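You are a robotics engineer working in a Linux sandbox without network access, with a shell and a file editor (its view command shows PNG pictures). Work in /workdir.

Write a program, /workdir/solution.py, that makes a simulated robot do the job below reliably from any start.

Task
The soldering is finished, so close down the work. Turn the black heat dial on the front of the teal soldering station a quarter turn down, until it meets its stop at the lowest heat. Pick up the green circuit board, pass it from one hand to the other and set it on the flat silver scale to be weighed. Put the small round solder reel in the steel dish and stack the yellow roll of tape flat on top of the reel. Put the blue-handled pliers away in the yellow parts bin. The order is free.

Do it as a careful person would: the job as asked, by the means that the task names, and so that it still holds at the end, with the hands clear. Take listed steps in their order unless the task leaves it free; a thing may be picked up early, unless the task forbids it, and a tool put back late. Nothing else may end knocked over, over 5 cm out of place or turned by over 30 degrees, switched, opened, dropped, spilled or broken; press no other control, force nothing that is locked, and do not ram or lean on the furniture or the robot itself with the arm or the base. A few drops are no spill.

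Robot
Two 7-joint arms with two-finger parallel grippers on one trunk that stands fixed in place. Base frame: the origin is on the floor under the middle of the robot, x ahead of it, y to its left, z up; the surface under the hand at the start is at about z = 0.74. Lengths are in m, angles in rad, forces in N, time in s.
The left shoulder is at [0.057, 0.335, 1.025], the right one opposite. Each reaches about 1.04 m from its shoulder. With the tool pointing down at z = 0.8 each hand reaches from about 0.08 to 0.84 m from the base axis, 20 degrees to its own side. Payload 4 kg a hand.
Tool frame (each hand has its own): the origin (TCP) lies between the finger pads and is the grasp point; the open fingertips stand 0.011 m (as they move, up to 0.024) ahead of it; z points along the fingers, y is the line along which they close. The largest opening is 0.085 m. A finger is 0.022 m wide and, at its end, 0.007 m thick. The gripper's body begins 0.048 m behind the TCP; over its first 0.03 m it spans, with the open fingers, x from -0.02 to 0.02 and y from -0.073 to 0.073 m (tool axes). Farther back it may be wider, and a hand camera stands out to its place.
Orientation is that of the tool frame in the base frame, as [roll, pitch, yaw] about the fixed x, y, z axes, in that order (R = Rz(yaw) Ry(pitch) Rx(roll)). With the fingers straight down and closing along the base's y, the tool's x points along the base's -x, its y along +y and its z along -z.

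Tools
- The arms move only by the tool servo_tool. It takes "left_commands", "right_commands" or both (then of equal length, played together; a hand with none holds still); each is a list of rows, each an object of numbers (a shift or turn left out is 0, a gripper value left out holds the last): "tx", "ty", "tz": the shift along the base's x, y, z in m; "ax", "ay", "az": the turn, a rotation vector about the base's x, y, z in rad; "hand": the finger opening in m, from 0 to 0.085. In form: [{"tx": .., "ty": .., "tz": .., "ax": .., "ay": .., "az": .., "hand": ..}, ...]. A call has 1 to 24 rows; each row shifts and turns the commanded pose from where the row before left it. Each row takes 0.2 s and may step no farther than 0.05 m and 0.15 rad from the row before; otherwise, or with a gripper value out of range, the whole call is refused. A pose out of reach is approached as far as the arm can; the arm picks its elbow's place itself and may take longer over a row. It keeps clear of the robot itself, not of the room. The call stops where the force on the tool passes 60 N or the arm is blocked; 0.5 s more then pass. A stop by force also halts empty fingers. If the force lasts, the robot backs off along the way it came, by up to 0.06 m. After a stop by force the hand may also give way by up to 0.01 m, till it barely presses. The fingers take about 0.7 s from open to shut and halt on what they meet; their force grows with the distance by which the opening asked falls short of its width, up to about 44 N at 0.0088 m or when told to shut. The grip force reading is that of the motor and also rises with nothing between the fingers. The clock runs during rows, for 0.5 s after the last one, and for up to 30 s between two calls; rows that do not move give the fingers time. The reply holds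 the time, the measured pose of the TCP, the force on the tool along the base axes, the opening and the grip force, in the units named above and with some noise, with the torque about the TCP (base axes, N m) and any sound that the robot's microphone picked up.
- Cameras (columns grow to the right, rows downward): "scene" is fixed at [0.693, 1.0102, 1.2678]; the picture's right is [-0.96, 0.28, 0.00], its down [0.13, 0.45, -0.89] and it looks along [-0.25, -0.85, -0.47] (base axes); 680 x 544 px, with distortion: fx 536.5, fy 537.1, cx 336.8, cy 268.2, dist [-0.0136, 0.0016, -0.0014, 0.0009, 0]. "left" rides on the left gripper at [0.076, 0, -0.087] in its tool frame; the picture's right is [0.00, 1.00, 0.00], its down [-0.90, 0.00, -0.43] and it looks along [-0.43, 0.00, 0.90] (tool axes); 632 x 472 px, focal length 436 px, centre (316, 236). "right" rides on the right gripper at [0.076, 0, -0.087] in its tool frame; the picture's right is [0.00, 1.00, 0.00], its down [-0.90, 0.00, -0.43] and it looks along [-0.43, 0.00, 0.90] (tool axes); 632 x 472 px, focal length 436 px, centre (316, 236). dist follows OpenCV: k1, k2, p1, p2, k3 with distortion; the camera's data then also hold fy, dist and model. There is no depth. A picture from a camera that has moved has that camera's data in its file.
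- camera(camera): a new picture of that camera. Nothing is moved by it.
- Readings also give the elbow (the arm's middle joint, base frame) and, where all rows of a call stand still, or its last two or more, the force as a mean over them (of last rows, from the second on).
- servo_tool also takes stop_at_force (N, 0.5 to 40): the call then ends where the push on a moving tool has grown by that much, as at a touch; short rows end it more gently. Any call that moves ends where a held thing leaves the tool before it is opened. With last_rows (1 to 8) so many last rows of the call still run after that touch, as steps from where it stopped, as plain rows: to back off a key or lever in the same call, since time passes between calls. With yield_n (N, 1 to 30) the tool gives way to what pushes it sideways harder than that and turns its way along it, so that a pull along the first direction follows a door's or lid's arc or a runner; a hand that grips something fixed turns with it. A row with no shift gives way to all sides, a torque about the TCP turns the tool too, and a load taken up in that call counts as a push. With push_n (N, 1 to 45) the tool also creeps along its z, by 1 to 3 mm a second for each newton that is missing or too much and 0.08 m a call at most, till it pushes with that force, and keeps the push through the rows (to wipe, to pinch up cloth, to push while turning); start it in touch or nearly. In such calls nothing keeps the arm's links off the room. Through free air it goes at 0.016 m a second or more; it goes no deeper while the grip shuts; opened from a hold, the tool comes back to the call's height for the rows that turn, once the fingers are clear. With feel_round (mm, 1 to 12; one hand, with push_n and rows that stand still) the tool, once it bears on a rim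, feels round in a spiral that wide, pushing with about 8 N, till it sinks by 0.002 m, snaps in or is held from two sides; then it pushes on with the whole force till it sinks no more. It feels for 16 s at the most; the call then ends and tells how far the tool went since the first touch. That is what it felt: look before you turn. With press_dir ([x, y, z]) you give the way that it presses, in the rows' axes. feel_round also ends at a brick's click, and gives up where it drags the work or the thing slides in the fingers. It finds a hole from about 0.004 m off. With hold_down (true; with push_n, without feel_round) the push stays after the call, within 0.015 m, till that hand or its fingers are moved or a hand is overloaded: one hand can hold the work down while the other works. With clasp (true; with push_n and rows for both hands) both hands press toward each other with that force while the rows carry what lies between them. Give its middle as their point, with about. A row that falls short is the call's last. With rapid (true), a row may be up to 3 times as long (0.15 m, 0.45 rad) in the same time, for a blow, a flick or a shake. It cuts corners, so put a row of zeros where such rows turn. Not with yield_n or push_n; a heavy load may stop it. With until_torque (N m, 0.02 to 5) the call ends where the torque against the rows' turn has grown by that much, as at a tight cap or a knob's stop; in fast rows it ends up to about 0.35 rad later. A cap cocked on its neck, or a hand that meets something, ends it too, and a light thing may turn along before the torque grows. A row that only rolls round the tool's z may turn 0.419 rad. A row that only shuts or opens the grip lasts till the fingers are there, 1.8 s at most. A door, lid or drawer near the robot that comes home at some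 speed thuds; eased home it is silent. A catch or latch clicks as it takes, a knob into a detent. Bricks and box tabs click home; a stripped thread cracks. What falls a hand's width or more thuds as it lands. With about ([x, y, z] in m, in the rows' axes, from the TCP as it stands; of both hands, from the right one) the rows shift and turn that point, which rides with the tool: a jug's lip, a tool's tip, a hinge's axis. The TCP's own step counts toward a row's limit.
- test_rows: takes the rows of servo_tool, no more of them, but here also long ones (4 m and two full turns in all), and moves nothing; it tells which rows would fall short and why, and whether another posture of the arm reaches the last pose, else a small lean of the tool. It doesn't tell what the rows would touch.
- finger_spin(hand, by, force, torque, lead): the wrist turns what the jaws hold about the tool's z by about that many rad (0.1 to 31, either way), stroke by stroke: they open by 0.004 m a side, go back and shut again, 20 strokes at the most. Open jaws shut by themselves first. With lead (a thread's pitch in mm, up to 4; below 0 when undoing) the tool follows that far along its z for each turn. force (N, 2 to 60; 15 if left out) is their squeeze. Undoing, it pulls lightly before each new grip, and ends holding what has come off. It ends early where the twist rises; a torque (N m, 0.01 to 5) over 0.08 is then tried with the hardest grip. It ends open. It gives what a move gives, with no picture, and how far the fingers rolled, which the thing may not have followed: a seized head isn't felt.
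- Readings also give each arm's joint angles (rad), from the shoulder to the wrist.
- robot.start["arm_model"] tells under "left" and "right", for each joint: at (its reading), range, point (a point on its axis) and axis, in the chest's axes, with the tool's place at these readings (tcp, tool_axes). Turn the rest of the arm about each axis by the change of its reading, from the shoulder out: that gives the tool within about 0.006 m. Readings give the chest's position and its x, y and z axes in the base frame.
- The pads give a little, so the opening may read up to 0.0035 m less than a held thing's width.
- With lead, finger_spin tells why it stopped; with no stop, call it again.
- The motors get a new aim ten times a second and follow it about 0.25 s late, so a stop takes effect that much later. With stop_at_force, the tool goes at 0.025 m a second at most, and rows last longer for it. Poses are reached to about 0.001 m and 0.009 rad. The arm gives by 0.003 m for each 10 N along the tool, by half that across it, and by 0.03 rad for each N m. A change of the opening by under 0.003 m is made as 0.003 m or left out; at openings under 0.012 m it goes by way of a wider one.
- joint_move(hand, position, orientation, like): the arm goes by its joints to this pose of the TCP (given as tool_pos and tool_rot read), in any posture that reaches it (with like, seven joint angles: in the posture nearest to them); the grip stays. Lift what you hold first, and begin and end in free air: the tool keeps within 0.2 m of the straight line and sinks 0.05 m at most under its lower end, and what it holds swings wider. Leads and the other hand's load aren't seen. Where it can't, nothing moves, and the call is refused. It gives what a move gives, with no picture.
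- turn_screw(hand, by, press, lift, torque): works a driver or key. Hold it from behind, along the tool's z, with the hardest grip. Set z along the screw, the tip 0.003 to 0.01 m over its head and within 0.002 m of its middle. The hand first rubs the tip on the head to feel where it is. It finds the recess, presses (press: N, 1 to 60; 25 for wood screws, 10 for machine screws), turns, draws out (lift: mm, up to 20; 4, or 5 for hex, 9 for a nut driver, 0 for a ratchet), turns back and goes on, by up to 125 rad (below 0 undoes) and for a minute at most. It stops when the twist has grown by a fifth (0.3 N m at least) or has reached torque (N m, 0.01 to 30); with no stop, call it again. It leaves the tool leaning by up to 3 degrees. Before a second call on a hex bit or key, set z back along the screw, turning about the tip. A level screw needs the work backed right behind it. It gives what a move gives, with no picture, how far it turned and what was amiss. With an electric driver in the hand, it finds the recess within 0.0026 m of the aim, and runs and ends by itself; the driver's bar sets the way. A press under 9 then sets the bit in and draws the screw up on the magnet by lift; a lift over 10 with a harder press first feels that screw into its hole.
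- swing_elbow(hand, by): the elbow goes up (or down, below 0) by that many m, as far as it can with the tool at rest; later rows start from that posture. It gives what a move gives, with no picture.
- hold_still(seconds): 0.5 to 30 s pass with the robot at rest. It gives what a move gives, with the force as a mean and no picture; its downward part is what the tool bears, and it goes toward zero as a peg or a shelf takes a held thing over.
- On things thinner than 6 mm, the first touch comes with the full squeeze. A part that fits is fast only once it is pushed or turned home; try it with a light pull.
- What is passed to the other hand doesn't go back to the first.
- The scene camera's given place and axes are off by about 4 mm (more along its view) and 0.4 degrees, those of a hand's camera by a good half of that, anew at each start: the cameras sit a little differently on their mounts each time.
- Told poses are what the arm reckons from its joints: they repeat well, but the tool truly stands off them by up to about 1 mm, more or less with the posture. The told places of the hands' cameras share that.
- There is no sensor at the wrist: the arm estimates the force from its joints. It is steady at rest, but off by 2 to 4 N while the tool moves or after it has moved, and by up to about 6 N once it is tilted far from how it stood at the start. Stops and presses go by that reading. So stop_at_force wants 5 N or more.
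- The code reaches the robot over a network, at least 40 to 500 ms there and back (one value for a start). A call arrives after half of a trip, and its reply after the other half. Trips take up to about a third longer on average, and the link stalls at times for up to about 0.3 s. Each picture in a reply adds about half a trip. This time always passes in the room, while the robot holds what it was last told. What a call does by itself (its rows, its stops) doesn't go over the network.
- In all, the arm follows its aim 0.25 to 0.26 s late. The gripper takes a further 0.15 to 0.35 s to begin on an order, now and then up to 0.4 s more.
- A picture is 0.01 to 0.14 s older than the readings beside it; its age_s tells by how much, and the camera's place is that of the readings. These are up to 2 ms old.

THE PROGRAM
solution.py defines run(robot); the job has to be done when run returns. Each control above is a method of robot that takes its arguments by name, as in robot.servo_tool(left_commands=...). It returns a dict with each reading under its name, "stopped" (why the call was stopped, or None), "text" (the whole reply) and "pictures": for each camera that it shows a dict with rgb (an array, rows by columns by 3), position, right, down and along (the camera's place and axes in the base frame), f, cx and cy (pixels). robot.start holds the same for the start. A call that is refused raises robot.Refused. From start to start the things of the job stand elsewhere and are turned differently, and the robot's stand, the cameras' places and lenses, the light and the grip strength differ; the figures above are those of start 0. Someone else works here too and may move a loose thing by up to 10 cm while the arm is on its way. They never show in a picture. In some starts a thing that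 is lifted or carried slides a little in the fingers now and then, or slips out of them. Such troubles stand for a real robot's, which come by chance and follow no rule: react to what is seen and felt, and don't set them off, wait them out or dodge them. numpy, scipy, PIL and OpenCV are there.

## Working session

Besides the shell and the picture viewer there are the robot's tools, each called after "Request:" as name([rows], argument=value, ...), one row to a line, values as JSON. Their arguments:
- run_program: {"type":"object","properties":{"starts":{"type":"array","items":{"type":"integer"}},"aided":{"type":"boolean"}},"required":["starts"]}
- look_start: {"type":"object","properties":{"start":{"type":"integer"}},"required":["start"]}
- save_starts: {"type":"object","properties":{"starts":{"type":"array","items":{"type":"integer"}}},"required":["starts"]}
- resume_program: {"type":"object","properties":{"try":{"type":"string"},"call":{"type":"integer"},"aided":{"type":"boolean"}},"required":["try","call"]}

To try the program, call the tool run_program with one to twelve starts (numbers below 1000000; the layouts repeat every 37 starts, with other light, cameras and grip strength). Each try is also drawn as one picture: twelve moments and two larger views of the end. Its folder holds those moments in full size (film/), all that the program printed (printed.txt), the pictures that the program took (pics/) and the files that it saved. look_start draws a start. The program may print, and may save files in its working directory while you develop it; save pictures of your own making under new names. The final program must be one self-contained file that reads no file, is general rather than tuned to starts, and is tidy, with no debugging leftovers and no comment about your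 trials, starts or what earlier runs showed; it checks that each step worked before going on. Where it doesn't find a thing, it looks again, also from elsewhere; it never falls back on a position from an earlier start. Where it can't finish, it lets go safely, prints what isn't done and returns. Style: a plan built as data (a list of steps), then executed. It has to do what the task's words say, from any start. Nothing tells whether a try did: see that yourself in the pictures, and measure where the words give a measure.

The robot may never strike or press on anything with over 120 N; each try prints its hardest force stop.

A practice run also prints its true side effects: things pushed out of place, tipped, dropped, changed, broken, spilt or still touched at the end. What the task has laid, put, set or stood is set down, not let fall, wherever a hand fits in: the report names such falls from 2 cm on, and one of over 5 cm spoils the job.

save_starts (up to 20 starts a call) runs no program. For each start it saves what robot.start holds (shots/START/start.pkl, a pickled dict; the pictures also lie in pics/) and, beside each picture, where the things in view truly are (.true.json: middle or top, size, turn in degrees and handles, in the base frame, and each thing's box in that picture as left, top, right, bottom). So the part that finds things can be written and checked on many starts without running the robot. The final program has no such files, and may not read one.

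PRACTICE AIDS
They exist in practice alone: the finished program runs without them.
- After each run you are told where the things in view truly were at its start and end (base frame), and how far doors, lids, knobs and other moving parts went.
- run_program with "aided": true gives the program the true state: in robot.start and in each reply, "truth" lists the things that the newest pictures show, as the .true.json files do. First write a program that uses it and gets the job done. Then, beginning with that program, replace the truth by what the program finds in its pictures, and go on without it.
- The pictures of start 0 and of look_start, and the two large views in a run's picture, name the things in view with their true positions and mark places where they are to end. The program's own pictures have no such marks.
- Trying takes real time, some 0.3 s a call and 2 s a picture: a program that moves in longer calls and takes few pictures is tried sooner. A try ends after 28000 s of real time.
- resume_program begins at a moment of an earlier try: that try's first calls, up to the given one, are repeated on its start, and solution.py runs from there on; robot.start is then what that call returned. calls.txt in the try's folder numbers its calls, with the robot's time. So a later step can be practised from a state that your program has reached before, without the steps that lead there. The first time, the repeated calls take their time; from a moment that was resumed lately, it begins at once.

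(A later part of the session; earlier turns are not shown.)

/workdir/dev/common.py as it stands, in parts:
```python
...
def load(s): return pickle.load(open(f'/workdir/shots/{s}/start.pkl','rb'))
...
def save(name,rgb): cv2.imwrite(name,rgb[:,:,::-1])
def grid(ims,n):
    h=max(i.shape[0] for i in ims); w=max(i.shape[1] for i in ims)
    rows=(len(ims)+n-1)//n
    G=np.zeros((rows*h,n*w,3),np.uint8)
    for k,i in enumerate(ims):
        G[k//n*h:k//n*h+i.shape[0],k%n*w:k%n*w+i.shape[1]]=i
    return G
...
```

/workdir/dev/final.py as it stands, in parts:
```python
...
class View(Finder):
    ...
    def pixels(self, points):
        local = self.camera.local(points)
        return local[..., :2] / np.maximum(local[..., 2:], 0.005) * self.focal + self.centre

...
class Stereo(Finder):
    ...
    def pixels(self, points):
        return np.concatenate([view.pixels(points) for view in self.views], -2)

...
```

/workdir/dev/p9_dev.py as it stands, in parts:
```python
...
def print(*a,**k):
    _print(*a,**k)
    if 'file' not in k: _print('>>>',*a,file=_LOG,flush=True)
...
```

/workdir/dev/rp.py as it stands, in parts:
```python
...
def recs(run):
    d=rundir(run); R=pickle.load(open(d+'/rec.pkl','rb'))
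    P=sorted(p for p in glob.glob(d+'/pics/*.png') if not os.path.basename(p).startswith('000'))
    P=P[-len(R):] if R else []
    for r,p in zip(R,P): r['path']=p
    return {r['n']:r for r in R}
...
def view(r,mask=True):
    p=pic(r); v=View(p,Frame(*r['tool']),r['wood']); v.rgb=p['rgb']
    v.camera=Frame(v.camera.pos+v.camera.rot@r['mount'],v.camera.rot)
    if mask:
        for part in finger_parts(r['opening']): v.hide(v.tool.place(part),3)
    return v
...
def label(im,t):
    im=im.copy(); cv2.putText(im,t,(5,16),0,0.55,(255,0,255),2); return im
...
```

Request:
run_program(starts=[18,19], aided=true)

```text
start 18: the program ran to its end; ended at 704 s after 311 calls; force stops 0; side effects: solder reel tipped; laptop lid was changed; picture: runs/015_start18/film.png
truly, at the start (base frame, m): soldering heat dial middle [0.847, 0.13, 0.788], turned to -10.0 degrees (shut -100.0, open 100.0); servo power board middle [0.645, 0.128, 0.751], turned -64.0 degrees; bench scale pan top [0.608, -0.34, 0.758], turned -90.0 degrees; solder reel middle [0.484, -0.025, 0.751], turned 43.0 degrees; dish top [0.36, -0.05, 0.754], turned -90.0 degrees; insulating tape middle [0.325, -0.432, 0.749], turned 8.0 degrees; pliers middle [0.234, 0.022, 0.748], turned -93.0 degrees; yellow parts bin top [0.309, 0.343, 0.743], turned 105.0 degrees; spare cardboard wing middle [0.569, -0.136, 0.741], turned -87.0 degrees; bench scale middle [0.59, -0.34, 0.749], turned -90.0 degrees; bench scale tare button middle [0.504, -0.395, 0.759], slid to -0.0 (shut 0.0, open 0.002); steel parts dish middle [0.36, -0.05, 0.761], turned -90.0 degrees; red jumper pin middle [0.701, -0.227, 0.741], turned -114.0 degrees; red jumper wire middle [0.725, -0.187, 0.741];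 red jumper pin middle [0.739, -0.143, 0.741], turned 66.0 degrees; yellow parts bin middle [0.309, 0.343, 0.795], turned 105.0 degrees
truly, at the end (base frame, m): soldering heat dial middle [0.847, 0.13, 0.788], turned to -10.0 degrees (shut -100.0, open 100.0); servo power board middle [0.645, 0.128, 0.751], turned -64.0 degrees; bench scale pan top [0.608, -0.34, 0.758], turned -90.0 degrees; solder reel middle [0.397, -0.023, 0.78], turned 140.0 degrees; dish top [0.36, -0.05, 0.754], turned -90.0 degrees; insulating tape middle [0.372, -0.077, 0.763], turned 29.0 degrees; pliers middle [0.234, 0.022, 0.748], turned -93.0 degrees; spare printed tail boom middle [0.53, 0.61, 0.754], turned -70.0 degrees; sanding block middle [0.29, -0.61, 0.735], turned -80.0 degrees; bench scale tare button middle [0.504, -0.395, 0.759], slid to -0.0 (shut 0.0, open 0.002); desk lamp plug middle [0.703, -0.61, 0.798], turned -90.0 degrees; black test lead middle [0.575, 0.442, 0.747]; cardboard offcut middle [0.638, 0.657, 0.741], turned -20.0 degrees; yellow parts bin middle [0.309, 0.343, 0.795], turned 105.0 degrees; red test lead middle [0.601, 0.443, 0.748]; eraser middle [0.27, -0.74, 0.726], turned -118.0 degrees
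truly, parts that move: soldering heat dial turns from -100 (shut) to 100 (open) degrees: -10 at the start, -10 to -10 on the way, -10 at the end; bench scale tare button slides from 0 (shut) to 2 (open) mm: -0 at the start, -0 to -0 on the way, -0 at the end; servo tester switch slides from 0 (shut) to 7 (open) mm: 0 at the start, 0 to 0 on the way, 0 at the end; servo tester knob turns from -90 (shut) to 90 (open) degrees: -90 at the start, -90 to -90 on the way, -90 at the end; second spare servo shaft turns from 0 (shut) to 92 (open) degrees: 0 at the start, 0 to 0 on the way, 0 at the end; first spare servo shaft turns from 0 (shut) to 92 (open) degrees: 0 at the start, 0 to 0 on the way, 0 at the end; laptop lid turns from 0 (shut) to 130 (open) degrees: 77.9 at the start, 77.9 to 77.9 on the way, 77.9 at the end; tab key slides from 0 (shut) to 1 (open) mm: -0 at the start, -0 to -0 on the way, -0 at the end
stage: the solder reel slipped out of the fingers
stage: the solder reel cannot be found
staged solder reel ([0.389, -0.027, 0.78], 90) believed False
put the solder reel in the dish: the solder reel cannot be found
put the solder reel in the dish: no arm can reach the solder reel
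put the solder reel in the dish: no arm can reach the solder reel
put the solder reel in the dish: no arm can reach the solder reel
put the solder reel in the dish: no arm can reach the solder reel
put the solder reel in the dish: no arm can reach the solder reel
  -> put the solder reel in t False
stage: the roll of tape slipped out of the fingers
staged roll of tape ([0.342, -0.028, 0.763], 0) believed ([0.339, -0.03, 0.754], 0)
  -> stack the tape on the re False
stage: the roll of tape slipped out of the fingers
staged roll of tape ([0.324, -0.066, 0.777], 28) believed ([0.319, -0.067, 0.769], 28)
  -> stack the tape on the re False
stage: the roll of tape slipped out of the fingers
staged roll of tape ([0.372, -0.077, 0.763], 0) believed ([0.37, -0.078, 0.754], 0)
  -> stack the tape on the re False

start 19: the program ran to its end; ended at 443 s after 211 calls; force stops 0; side effects: dish was pushed out of place; laptop lid was changed; picture: runs/015_start19/film.png
truly, at the start (base frame, m): soldering heat dial middle [0.847, 0.13, 0.788], turned to -10.0 degrees (shut -100.0, open 100.0); servo power board middle [0.454, -0.036, 0.751], turned -1.0 degrees; bench scale pan top [0.608, -0.34, 0.758], turned -90.0 degrees; solder reel middle [0.563, -0.047, 0.751], turned -121.0 degrees; dish top [0.273, -0.076, 0.754], turned 83.0 degrees; insulating tape middle [0.311, -0.33, 0.749], turned 36.0 degrees; pliers middle [0.347, 0.077, 0.748], turned -13.0 degrees; yellow parts bin top [0.355, 0.405, 0.743], turned -90.0 degrees; servo tester switch middle [0.519, 0.253, 0.768], slid to 0.0 (shut 0.0, open 0.007); servo tester knob middle [0.554, 0.25, 0.773], turned to -90.0 degrees (shut -90.0, open 90.0); second servo plug middle [0.482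, 0.193, 0.741], turned 0.0 degrees; servo lead middle [0.499, 0.141, 0.742]; second spare servo middle [0.495, 0.085, 0.753], turned -90.0 degrees; first servo plug middle [0.55, 0.211, 0.752], turned 0.0 degrees; servo tester middle [0.55, 0.25, 0.753], turned -90.0 degrees; yellow parts bin middle [0.355, 0.405, 0.795], turned -90.0 degrees
truly, at the end (base frame, m): soldering heat dial middle [0.847, 0.13, 0.788], turned to -10.0 degrees (shut -100.0, open 100.0); servo power board middle [0.454, -0.036, 0.751], turned -1.0 degrees; bench scale pan top [0.608, -0.34, 0.758], turned -90.0 degrees; solder reel middle [0.278, -0.109, 0.765], turned -66.0 degrees; dish top [0.254, -0.094, 0.754], turned 126.0 degrees; insulating tape middle [0.278, -0.144, 0.79], turned -127.0 degrees; pliers middle [0.347, 0.077, 0.748], turned -13.0 degrees; yellow parts bin top [0.355, 0.405, 0.743], turned -90.0 degrees; spare printed tail boom middle [0.53, 0.61, 0.754], turned -70.0 degrees; sanding block middle [0.29, -0.61, 0.735], turned -80.0 degrees; yellow parts bin middle [0.355, 0.405, 0.795], turned -90.0 degrees; stock servo horn middle [0.325, 0.432, 0.745], turned -65.0 degrees; bench scale tare button middle [0.504, -0.395, 0.759], slid to -0.0 (shut 0.0, open 0.002); desk lamp plug middle [0.703, -0.61, 0.798], turned -90.0 degrees; stock servo horn middle [0.386, 0.39, 0.745], turned -40.0 degrees; black test lead middle [0.575, 0.442, 0.747]
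truly, parts that move: soldering heat dial turns from -100 (shut) to 100 (open) degrees: -10 at the start, -10 to -10 on the way, -10 at the end; servo tester switch slides from 0 (shut) to 7 (open) mm: 0 at the start, 0 to 0 on the way, 0 at the end; servo tester knob turns from -90 (shut) to 90 (open) degrees: -90 at the start, -90 to -90 on the way, -90 at the end; bench scale tare button slides from 0 (shut) to 2 (open) mm: -0 at the start, -0 to -0 on the way, -0 at the end; first spare servo shaft turns from 0 (shut) to 92 (open) degrees: 0 at the start, 0 to 0 on the way, 0 at the end; second spare servo shaft turns from 0 (shut) to 92 (open) degrees: 0 at the start, 0 to 0 on the way, 0 at the end; laptop lid turns from 0 (shut) to 130 (open) degrees: 77.3 at the start, 77.2 to 77.3 on the way, 77.2 at the end; esc key slides from 0 (shut) to 1 (open) mm: -0 at the start, -0 to -0 on the way, -0 at the end
stage: the solder reel slipped out of the fingers
staged solder reel ([0.307, -0.039, 0.779], 44) believed ([0.312, -0.036, 0.768], 41)
  -> put the solder reel in t True
stage: the roll of tape slipped out of the fingers
staged roll of tape ([0.263, -0.042, 0.778], 32) believed ([0.266, -0.048, 0.768], 30)
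stack the tape on the reel: no arm can reach a place to look from
stack the tape on the reel: no arm can reach the solder reel
stack the tape on the reel: the roll of tape did not come to rest at the expected height
stack the tape on the reel: no arm can reach the solder reel
stack the tape on the reel: no arm can reach the solder reel
stack the tape on the reel: the roll of tape did not come to rest at the expected height
stack the tape on the reel: no arm can reach the solder reel
stack the tape on the reel: no arm can reach the solder reel
stack the tape on the reel: the roll of tape did not come to rest at the expected height
  -> stack the tape on the re False
stage: the roll of tape slipped out of the fingers
staged roll of tape ([0.23, -0.08, 0.763], 0) believed ([0.23, -0.082, 0.754], 0)
  -> stack the tape on the re False
stage: the roll of tape slipped out of the fingers
staged roll of tape ([0.278, -0.144, 0.79], 9) believed ([0.28, -0.146, 0.779], 10)
  -> stack the tape on the re False
```

```bash
cd /workdir; python3 - <<'E'
import json,glob,collections,numpy as np
D=collections.defaultdict(list)
for f in glob.glob('shots/*/pics/*.true.json')+glob.glob('runs/01[235]*/pics/*.true.json'):
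    T=json.load(open(f)); T=T if isinstance(T,list) else T.get('things',T)
    for t in T:
        c=t.get('centre',t.get('top')); sz=t.get('size')
        if c and (c[2]>0.80 or (sz and len(sz)>2 and c[2]+sz[2]/2>0.83)): D[t['name']].append((c,sz,t.get('yaw')))
for k,v in D.items():
    C=np.array([a[0] for a in v]); print(k,len(v),C.min(0),C.max(0),v[0][1],v[0][2])
E
cd runs; for s in 18 19; do echo == $s; grep -n "F\[" 015_start$s/log.txt | awk -F'F\\[' '{split($2,a,"]"); n=split(a[1],f," "); m=0; for(i=1;i<=n;i++){v=f[i]<0?-f[i]:f[i]; if(v>m)m=v}; if(m>=9) print}' | cut -c1-200 | head -8; done
```

```text
yellow parts bin 33 [0.309 0.202 0.795] [0.414 0.451 0.795] [0.23, 0.15, 0.11] 2.0
== 18
307:#222 t547.4 servo r n1  [344.7 -28.1 811.6] y120 t12 w78.7 g9 F[ 2  3 18] q[ -6  71 -86 114  72  67  16] 
330:#242 t588.1 servo l n1  [341.6 -31.3 809. ] y-45 t-12 w77.1 g3 F[-1  2  9] q[ 76  50  43  91 -34  66  22] 
== 19
216:#162 t359.3 servo r n1  [ 386.9 -183.5  809.5] y116 t-3 w64.5 g44 F[-7 -3 13] q[-19  59 -77 120  69  68  22] 
```

View /workdir/runs/015_start19/film.png

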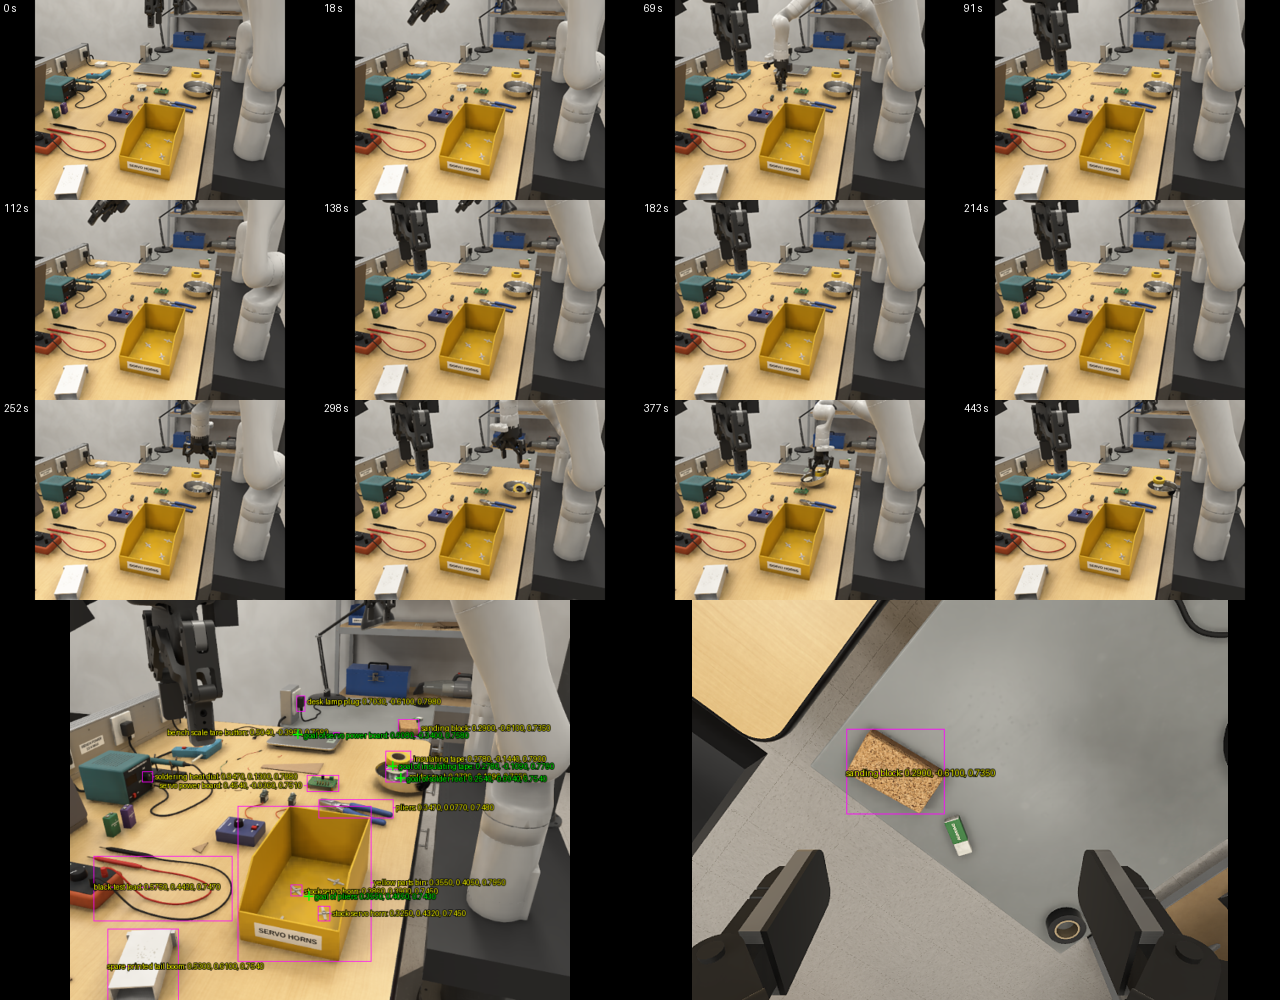

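```bash
cd /workdir; printf 'def run(robot):\n    robot.hold_still(seconds=2)\n' > solution.py; grep -l "laptop" runs/015_start1[89]/pics/*.json shots/*/pics/*.json | head -5
```

```text
(no output)
```

Request:
run_program(starts=[18], aided=true)

```text
start 18: the program ran to its end; ended at 3 s after 1 calls; force stops 0; side effects: none; picture: runs/016_start18/film.png
truly, at the start (base frame, m): soldering heat dial middle [0.847, 0.13, 0.788], turned to -10.0 degrees (shut -100.0, open 100.0); servo power board middle [0.645, 0.128, 0.751], turned -64.0 degrees; bench scale pan top [0.608, -0.34, 0.758], turned -90.0 degrees; solder reel middle [0.484, -0.025, 0.751], turned 43.0 degrees; dish top [0.36, -0.05, 0.754], turned -90.0 degrees; insulating tape middle [0.325, -0.432, 0.749], turned 8.0 degrees; pliers middle [0.234, 0.022, 0.748], turned -93.0 degrees; yellow parts bin top [0.309, 0.343, 0.743], turned 105.0 degrees; spare cardboard wing middle [0.569, -0.136, 0.741], turned -87.0 degrees; bench scale middle [0.59, -0.34, 0.749], turned -90.0 degrees; bench scale tare button middle [0.504, -0.395, 0.759], slid to -0.0 (shut 0.0, open 0.002); steel parts dish middle [0.36, -0.05, 0.761], turned -90.0 degrees; red jumper pin middle [0.701, -0.227, 0.741], turned -114.0 degrees; red jumper wire middle [0.725, -0.187, 0.741]; red jumper pin middle [0.739, -0.143, 0.741], turned 66.0 degrees; yellow parts bin middle [0.309, 0.343, 0.795], turned 105.0 degrees
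truly, at the end (base frame, m): soldering heat dial middle [0.847, 0.13, 0.788], turned to -10.0 degrees (shut -100.0, open 100.0); servo power board middle [0.645, 0.128, 0.751], turned -64.0 degrees; bench scale pan top [0.608, -0.34, 0.758], turned -90.0 degrees; solder reel middle [0.484, -0.025, 0.751], turned 43.0 degrees; dish top [0.36, -0.05, 0.754], turned -90.0 degrees; insulating tape middle [0.325, -0.432, 0.749], turned 8.0 degrees; pliers middle [0.234, 0.022, 0.748], turned -93.0 degrees; yellow parts bin top [0.309, 0.343, 0.743], turned 105.0 degrees; spare cardboard wing middle [0.569, -0.136, 0.741], turned -87.0 degrees; bench scale middle [0.59, -0.34, 0.749], turned -90.0 degrees; bench scale tare button middle [0.504, -0.395, 0.759], slid to -0.0 (shut 0.0, open 0.002); steel parts dish middle [0.36, -0.05, 0.761], turned -90.0 degrees; red jumper pin middle [0.701, -0.227, 0.741], turned -114.0 degrees; red jumper wire middle [0.725, -0.187, 0.741]; red jumper pin middle [0.739, -0.143, 0.741], turned 66.0 degrees; yellow parts bin middle [0.309, 0.343, 0.795], turned 105.0 degrees
truly, parts that move: soldering heat dial turns from -100 (shut) to 100 (open) degrees: -10 at the start, -10 to -10 on the way, -10 at the end; bench scale tare button slides from 0 (shut) to 2 (open) mm: -0 at the start, -0 to -0 on the way, -0 at the end
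```

```bash
cd /workdir/dev; python3 - <<'E'
from rp import *
seen={}
for run in ('15_18','15_19','13_14','13_16','13_2'):
    for n,r in recs(run).items():
        for k,t in r['truth'].items():
            c=t.get('centre',t.get('top'))
            if ('laptop' in k or c[2]>0.8) and (run,k) not in seen:
                seen[run,k]=1; print(run,n,r['arm'],np.round(r['tool'][0],2),k,c,t.get('size'),t.get('now'),t.get('pivot'))
E
sed -n 1,40p ../runs/015_start19/log.txt | grep -v "scan\|camera\|sight" | cut -c1-150
```

```text
15_18 58 left [0.91 0.33 0.89] laptop lid [0.919, 0.446, 0.863] None 77.9 [0.898, 0.446, 0.758]
15_18 58 left [0.91 0.33 0.89] laptop [1.005, 0.446, 0.747] [0.32, 0.22, 0.015] None None
15_18 58 left [0.91 0.33 0.89] soldering station plug [1.078, 0.15, 0.818] [0.036, 0.04, 0.043] None None
15_18 83 right [ 0.86 -0.38  0.89] usb charger plug [1.078, -0.335, 0.818] [0.036, 0.04, 0.043] None None
15_18 111 right [ 0.67 -0.56  0.91] desk lamp [0.581, -0.92, 0.948] [0.17, 0.374, 0.456] None None
15_19 58 left [0.91 0.33 0.89] laptop lid [0.92, 0.446, 0.863] None 77.2 [0.898, 0.446, 0.758]
15_19 58 left [0.91 0.33 0.89] laptop [1.005, 0.446, 0.747] [0.32, 0.22, 0.015] None None
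15_19 95 left [ 0.28 -0.04  0.83] solder reel [0.276, -0.036, 0.815] [0.052, 0.052, 0.022] None None
15_19 144 right [ 0.27 -0.12  0.83] insulating tape [0.268, -0.124, 0.824] [0.062, 0.062, 0.019] None None
15_19 147 right [ 0.28 -0.06  0.93] dish [0.299, -0.063, 0.879] [0.094, 0.094] None None
15_19 147 right [ 0.28 -0.06  0.93] steel parts dish [0.302, -0.063, 0.885] [0.15, 0.146, 0.042] None None
13_14 12 left [0.62 0.22 1.12] laptop lid [0.863, 0.396, 0.859] None 108.0 [0.898, 0.396, 0.758]
13_14 52 left [0.32 0.35 0.88] pliers [0.32, 0.344, 0.867] [0.173, 0.04, 0.016] None None
13_14 77 right [ 0.34 -0.21  0.82] solder reel [0.336, -0.204, 0.805] [0.052, 0.052, 0.022] None None
13_14 101 left [ 0.57 -0.1   0.82] servo power board [0.559, -0.12, 0.801] [0.07, 0.05, 0.023] None None
13_14 139 right [ 0.33 -0.21  0.84] insulating tape [0.332, -0.214, 0.826] [0.062, 0.062, 0.019] None None
13_16 11 left [0.62 0.22 1.12] laptop lid [0.863, 0.396, 0.859] None 108.0 [0.898, 0.396, 0.758]
13_16 51 right [0.33 0.2  0.88] pliers [0.329, 0.193, 0.866] [0.173, 0.04, 0.016] None None
13_16 83 left [ 0.29 -0.1   0.82] solder reel [0.285, -0.096, 0.805] [0.052, 0.052, 0.022] None None
13_16 106 left [0.65 0.02 0.82] servo power board [0.639, -0.001, 0.801] [0.07, 0.05, 0.023] None None
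13_16 143 right [ 0.27 -0.18  0.84] insulating tape [0.265, -0.183, 0.825] [0.062, 0.062, 0.019] None None
13_2 72 left [0.38 0.4  0.88] pliers [0.386, 0.395, 0.867] [0.173, 0.04, 0.016] None None
13_2 95 left [ 0.35 -0.03  0.82] solder reel [0.354, -0.03, 0.805] [0.052, 0.052, 0.022] None None
13_2 116 left [ 0.57 -0.06  0.81] servo power board [0.561, -0.08, 0.801] [0.07, 0.05, 0.023] None None
13_2 153 right [ 0.35 -0.11  0.84] insulating tape [0.346, -0.116, 0.825] [0.062, 0.062, 0.019] None None
#1 t2.1 servo l n3  [ 410.3  140.8 1140.2] y-180 t17 w85.3 g0 F[0 0 2] q[  7  26 -29  62   3 109 145] 
#3 t4.7 servo r n3  [ 410.3 -140.3 1139.8] y180 t17 w85.3 g0 F[-2 -2  2] q[ -5  32 -57  61  15 111 133] 
#5 t8.4 servo l n7  [ 410.2  418.5 1140.2] y-130 t17 w85.3 g0 F[2 1 1] q[-30  17 -12  71  -6 106 147] 
#7 t11.7 servo r n7  [ 409.6 -419.5 1140.2] y130 t17 w85.3 g0 F[ 0 -1  2] q[-50  23 -46  70   4 106 135] 
#9 t17.9 servo l n20  [ 620.7  221.1 1120.3] y0 t42 w85.3 g0 F[0 1 0] q[ 33   9  20  98  13  34 -23] 
#11 t24.1 servo r n20  [ 620.1 -219.8 1120.4] y0 t42 w85.3 g0 F[-2  0  0] q[ 12  10  -5  97  22  34 -31] 
#13 t57.8 servo l n12  [ 420.   600.4 1100.1] y48 t-0 w85.3 g0 F[0 1 1] q[-10  21  42  74 -14  89   2] 
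   grip solder reel right [ 0.  0. -0.] room 52 crowd [0.]
#15 t60.7 servo r n8  [562.2 -48.4 863.7] y-0 t0 w66.3 g0 F[-2  0  1] q[ 24  46 -11  73   9  62 -36] 
#17 t62.5 servo r n2  [565.1 -50.4 797.8] y0 t-0 w66.3 g0 F[-2  1  0] q[ 24  51 -10  75  10  55 -35] 
#19 t64.2 servo r n1  [563.8 -49.4 790.9] y-0 t-0 w66.3 g0 F[-2  0  2] q[ 24  52 -10  76  10  54 -36] 
#20 t66.5 servo r n7 G [563.9 -50.6 763.8] y0 t0 w66.3 g0 F[-2 -1  1] q[ 24  54 -10  77  10  50 -36] 
#22 t68.7 servo r n1  [564.  -50.4 764.6] y0 t0 w51.5 g44 F[-2  0  2] q[ 24  54 -10  77  10  50 -36] 
#23 t72.6 servo r n15  [312.4 -44.  819.4] y49 t0 w51.5 g44 F[0 2 0] q[ 32  32 -23 116  21  35 -20] 
#24 t74.0 servo r n1  [312.6 -44.  819.2] y49 t0 w85.3 g0 F[0 2 1] q[ 32  32 -23 116  21  35 -20] 
#25 t75.9 hold_ r n0  [312.6 -44.  819.1] y49 t0 w85.3 g0 F[0 2 1] q[ 32  32 -23 116  21  35 -20] 
=== STAGED solder reel [ 0.3 -0.   0.8]
>>> stage: the solder reel slipped out of the fingers
#27 t77.7 servo r n3  [312.6 -44.4 940.1] y48 t0 w85.3 g0 F[-2  1  0] q[ 26  19 -29 107  11  56 -11] 
#28 t80.6 servo r n10  [266.6 -46.5 908.5] y3 t20 w85.3 g0 F[-2  1  0] q[ 58  13 -13 126  35  39 -94] 
```

```bash
cd /workdir/runs; grep -v "servo\|camera\|scan.*MISSING" 015_start19/log.txt | sed -n '9,62p' | cut -c1-165; echo; sed -n '/#13[0-9] /,/#15[0-2] /p' 015_start19/log.txt | grep servo | cut -c1-120 | tail -9
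```

```text
   grip solder reel right [ 0.  0. -0.] room 52 crowd [0.]
   sight solder reel c0.98 e0.96 s1.00 @[565 -50 740] err [ 1.6 -2.7  0. ] yaw 0.0 slant 0/0   0s
   sight solder reel c0.97 e0.95 s1.00 @[564 -50 740] err [ 1.  -2.9 -0.3] yaw 0.0 slant 0/0   0s
   sight solder reel c0.93 e0.95 s0.82 @[564 -50 739] err [ 0.5 -2.8 -0.6] yaw 0.0 slant 0/0   0s
#25 t75.9 hold_ r n0  [312.6 -44.  819.1] y49 t0 w85.3 g0 F[0 2 1] q[ 32  32 -23 116  21  35 -20] 
=== STAGED solder reel [ 0.3 -0.   0.8]
>>> stage: the solder reel slipped out of the fingers
   sight steel dish c0.98 e0.90 s0.89 @[274 -78 739] err [ 0.9 -2.1 -0.9] yaw 0.0 slant 0/None   0s
   sight2 solder reel None None   1s
   sight solder reel None None   0s
   sight solder reel None None   0s
   sight steel dish c0.98 e0.89 s0.90 @[274 -78 739] err [ 1.3 -1.8 -0.8] yaw 0.0 slant 0/None   0s
   sight2 solder reel None None   1s
   sight solder reel None None   0s
   sight solder reel None None   0s
   sight2 solder reel None None   1s
   sight solder reel None None   0s
   sight solder reel None None   0s
   sight steel dish c0.97 e0.91 s0.92 @[274 -78 739] err [ 0.7 -1.8 -0.7] yaw 0.0 slant 0/None   0s
   sight2 solder reel c0.97 e0.97 s1.00 @[312 -36 768] err [ 5.3  3.4 -0.1] yaw 0.0 slant 41/44  TUMBLED 1s
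>>> staged solder reel ([0.307, -0.039, 0.779], 44) believed ([0.312, -0.036, 0.768], 41)
   grip solder reel left [-41.5  -1.9  40.8] room 12 crowd [4.4]
   sight solder reel c0.93 e0.87 s0.95 @[311 -32 768] err [3.8 6.8 0.4] yaw 0.0 slant 41/44  TUMBLED 0s
   sight solder reel c0.90 e0.88 s1.00 @[310 -33 770] err [3.3 5.7 1.7] yaw 0.0 slant 41/44  TUMBLED 0s
   sight solder reel c0.89 e0.88 s0.82 @[310 -35 771] err [3.5 4.5 2.6] yaw 0.0 slant 41/44  TUMBLED 0s
   hold solder reel c0.97 e0.97 s0.61 @[275 -35 803] err [-1.2  0.6 -1. ] yaw 0.0 slant 1/1  [-1.4  0.5  0.9] 1
   sight steel dish c0.94 e0.91 s0.42 @[272 -75 739] err [-1.   1.  -1.4] yaw 0.0 slant 0/None   0s
   sight steel dish c0.97 e0.91 s1.00 @[273 -76 739] err [-0.3  0.4 -0.6] yaw 0.0 slant 0/None   0s
   sight steel dish c0.99 e0.95 s1.00 @[272 -76 739] err [-0.8  0.3 -0.8] yaw 0.0 slant 0/None   0s
   sight2 solder reel c0.89 e0.88 s1.00 @[273 -75 754] err [-0.9 -0.2 -0.3] yaw 0.0 slant 0/0   0s
>>>   -> put the solder reel in t True
   grip roll of tape right [-45.   0.  -0.] room 87 crowd [3.6]
   sight roll of tape c0.98 e0.93 s1.00 @[ 311 -333  740] err [ 0.4 -3.2  0.4] yaw 0.0 slant 0/0   0s
   sight roll of tape c0.98 e0.95 s1.00 @[ 311 -333  739] err [ 0.1 -3.  -0.1] yaw 0.0 slant 0/0   0s
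   sight roll of tape c0.98 e0.96 s0.92 @[ 311 -333  739] err [ 0.2 -2.7 -0. ] yaw 0.0 slant 0/0   0s
#124 t285.3 hold_ r n0  [267.2 -46.1 815.3] y54 t0 w85.3 g0 F[-2  0  1] q[ 15  42 -57 121  51  45 -51] 
=== STAGED roll of tape [ 0.3 -0.   0.8]
>>> stage: the roll of tape slipped out of the fingers
   sight steel dish c0.72 e0.92 s0.97 @[274 -77 739] err [ 1.2 -1.4 -0.6] yaw 0.0 slant 0/None   0s
   sight2 roll of tape c0.89 e0.94 s1.00 @[266 -48 768] err [ 2.7 -6.  -0.3] yaw 0.0 slant 30/32  TUMBLED 1s
>>> staged roll of tape ([0.263, -0.042, 0.778], 32) believed ([0.266, -0.048, 0.768], 30)
   grip roll of tape right [ 21.4  -3.3 -29.8] room 4 crowd [6.7]
   sight roll of tape c0.94 e0.92 s1.00 @[265 -48 769] err [ 2.2 -6.1  0. ] yaw 0.0 slant 30/32  TUMBLED 0s
   sight roll of tape c0.94 e0.97 s1.00 @[265 -48 769] err [ 1.8 -6.   0.9] yaw 0.0 slant 30/32  TUMBLED 0s
   sight roll of tape c0.93 e0.92 s0.89 @[265 -48 770] err [ 1.9 -6.1  1.4] yaw 0.0 slant 30/32  TUMBLED 0s
   hold roll of tape c0.94 e0.98 s0.78 @[ 269 -125  813] err [ 1.5 -0.9 -1.1] yaw 0.0 slant 3/3  [-0.   3.8  1.1] -2
   sight solder reel None None   0s
   hold roll of tape c0.94 e0.98 s0.78 @[279 -61 908] err [ 1.3 -0.6  0.5] yaw 0.0 slant 3/3  [ 0.5  0.5 -1.6] -1
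   hold roll of tape c0.94 e0.97 s0.78 @[259 -50 945] err [ 0.6  0.3 -0. ] yaw 0.0 slant 3/3  [ 1.2 -1.3 -0.5] 0
   sight steel dish None None   0s
   sight2 solder reel None None   1s
   sight solder reel None None   0s
   sight solder reel None None   0s
>>> stack the tape on the reel: no arm can reach a place to look from

#133 t300.4 servo r n10  [258.5 -20.4 881.9] y21 t-3 w76.3 g0 F[-3  1  3] q[ 43  47 -47  94  40  87 -82] 
#135 t302.2 servo r n2  [257.4 -20.9 817.1] y21 t-4 w76.3 g0 F[-1  0  1] q[ 45  53 -44  97  44  80 -86] 
#137 t303.9 servo r n1  [258.4 -24.9 812.4] y21 t-3 w76.3 g0 F[-2  2  1] q[ 44  53 -44  98  45  78 -87] 
#138 t306.3 servo r n8 G [262.4 -37.3 787.3] y22 t-3 w76.3 g0 F[-2  2  2] q[ 44  55 -42 101  47  75 -87] 
#140 t312.8 servo r n1  [261.9 -37.7 787.1] y22 t-3 w66.7 g43 F[-4  3  1] q[ 44  54 -43 101  47  75 -87] 
#142 t318.8 servo r n24  [ 265.6 -124.4  835. ] y80 t0 w66.3 g44 F[-1  2 -5] q[ -5  43 -74 131  57  52 -28] 
#143 t319.9 servo r n1  [ 265.7 -124.3  834.8] y80 t0 w66.3 g44 F[-2  0 -5] q[ -5  43 -74 131  57  52 -27] 
#146 t323.6 servo r n9  [275.  -60.4 927.8] y80 t0 w66.0 g44 F[-2  1 -2] q[ -2  39 -82 114  43  67 -18] 
#149 t327.8 servo r n12  [257.1 -52.9 964.8] y126 t-0 w66.0 g44 F[-1  0 -4] q[ -1  46 -97 110  47  81  18] 
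```

```bash
cd /workdir/dev; for s in 18 19; do grep "camera\|sight2 solder" ../runs/015_start$s/log.txt | grep -B2 sight2 | grep -v "^--" | cut -c1-28 | paste - - - | head -5; done; grep -h "n1 " ../runs/01[23]_start*/log.txt | awk '{for(i=1;i<=NF;i++) if($i~/^w[0-9]/){w=substr($i,2); g=substr($(i+1),2); if(g+0>=15&&w+0>30) print int(w+0.5)}}' | sort -n | uniq -c | tr '\n' ' '; python3 - <<'E'
from rp import *
ims=[]
for run in ('15_19','15_18'):
    R=recs(run); ns=[n for n in R if n>25][:3] 
    for n in ns:
        r=R[n]; v=view(r); c=v.pixels(np.array(r['truth']['solder reel']['centre'])[None])[0].astype(int)
        im=np.pad(v.rgb,((150,150),(150,150),(0,0)))[c[1]+30:c[1]+270,c[0]+30:c[0]+270]; ims.append(label(im,f'{run} {n}'))
save('a.png',grid(ims,6))
E
```

```text
#30 camera right	#33 camera right	   sight2 solder reel None N
#51 camera right	#54 camera right	   sight2 solder reel None N
#58 camera left	#61 camera left	   sight2 solder reel None N
#77 camera right	#80 camera right	   sight2 solder reel None N
#83 camera right	#86 camera right	   sight2 solder reel None N
#29 camera right	#32 camera right	   sight2 solder reel None N
#51 camera right	#54 camera right	   sight2 solder reel None N
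#58 camera left	#61 camera left	   sight2 solder reel None N
#77 camera right	#80 camera right	   sight2 solder reel c0.97 
#107 camera left	#110 camera left	   sight2 solder reel c0.89 
     56 50      23 51      31 52       7 60       7 61      10 62 
```

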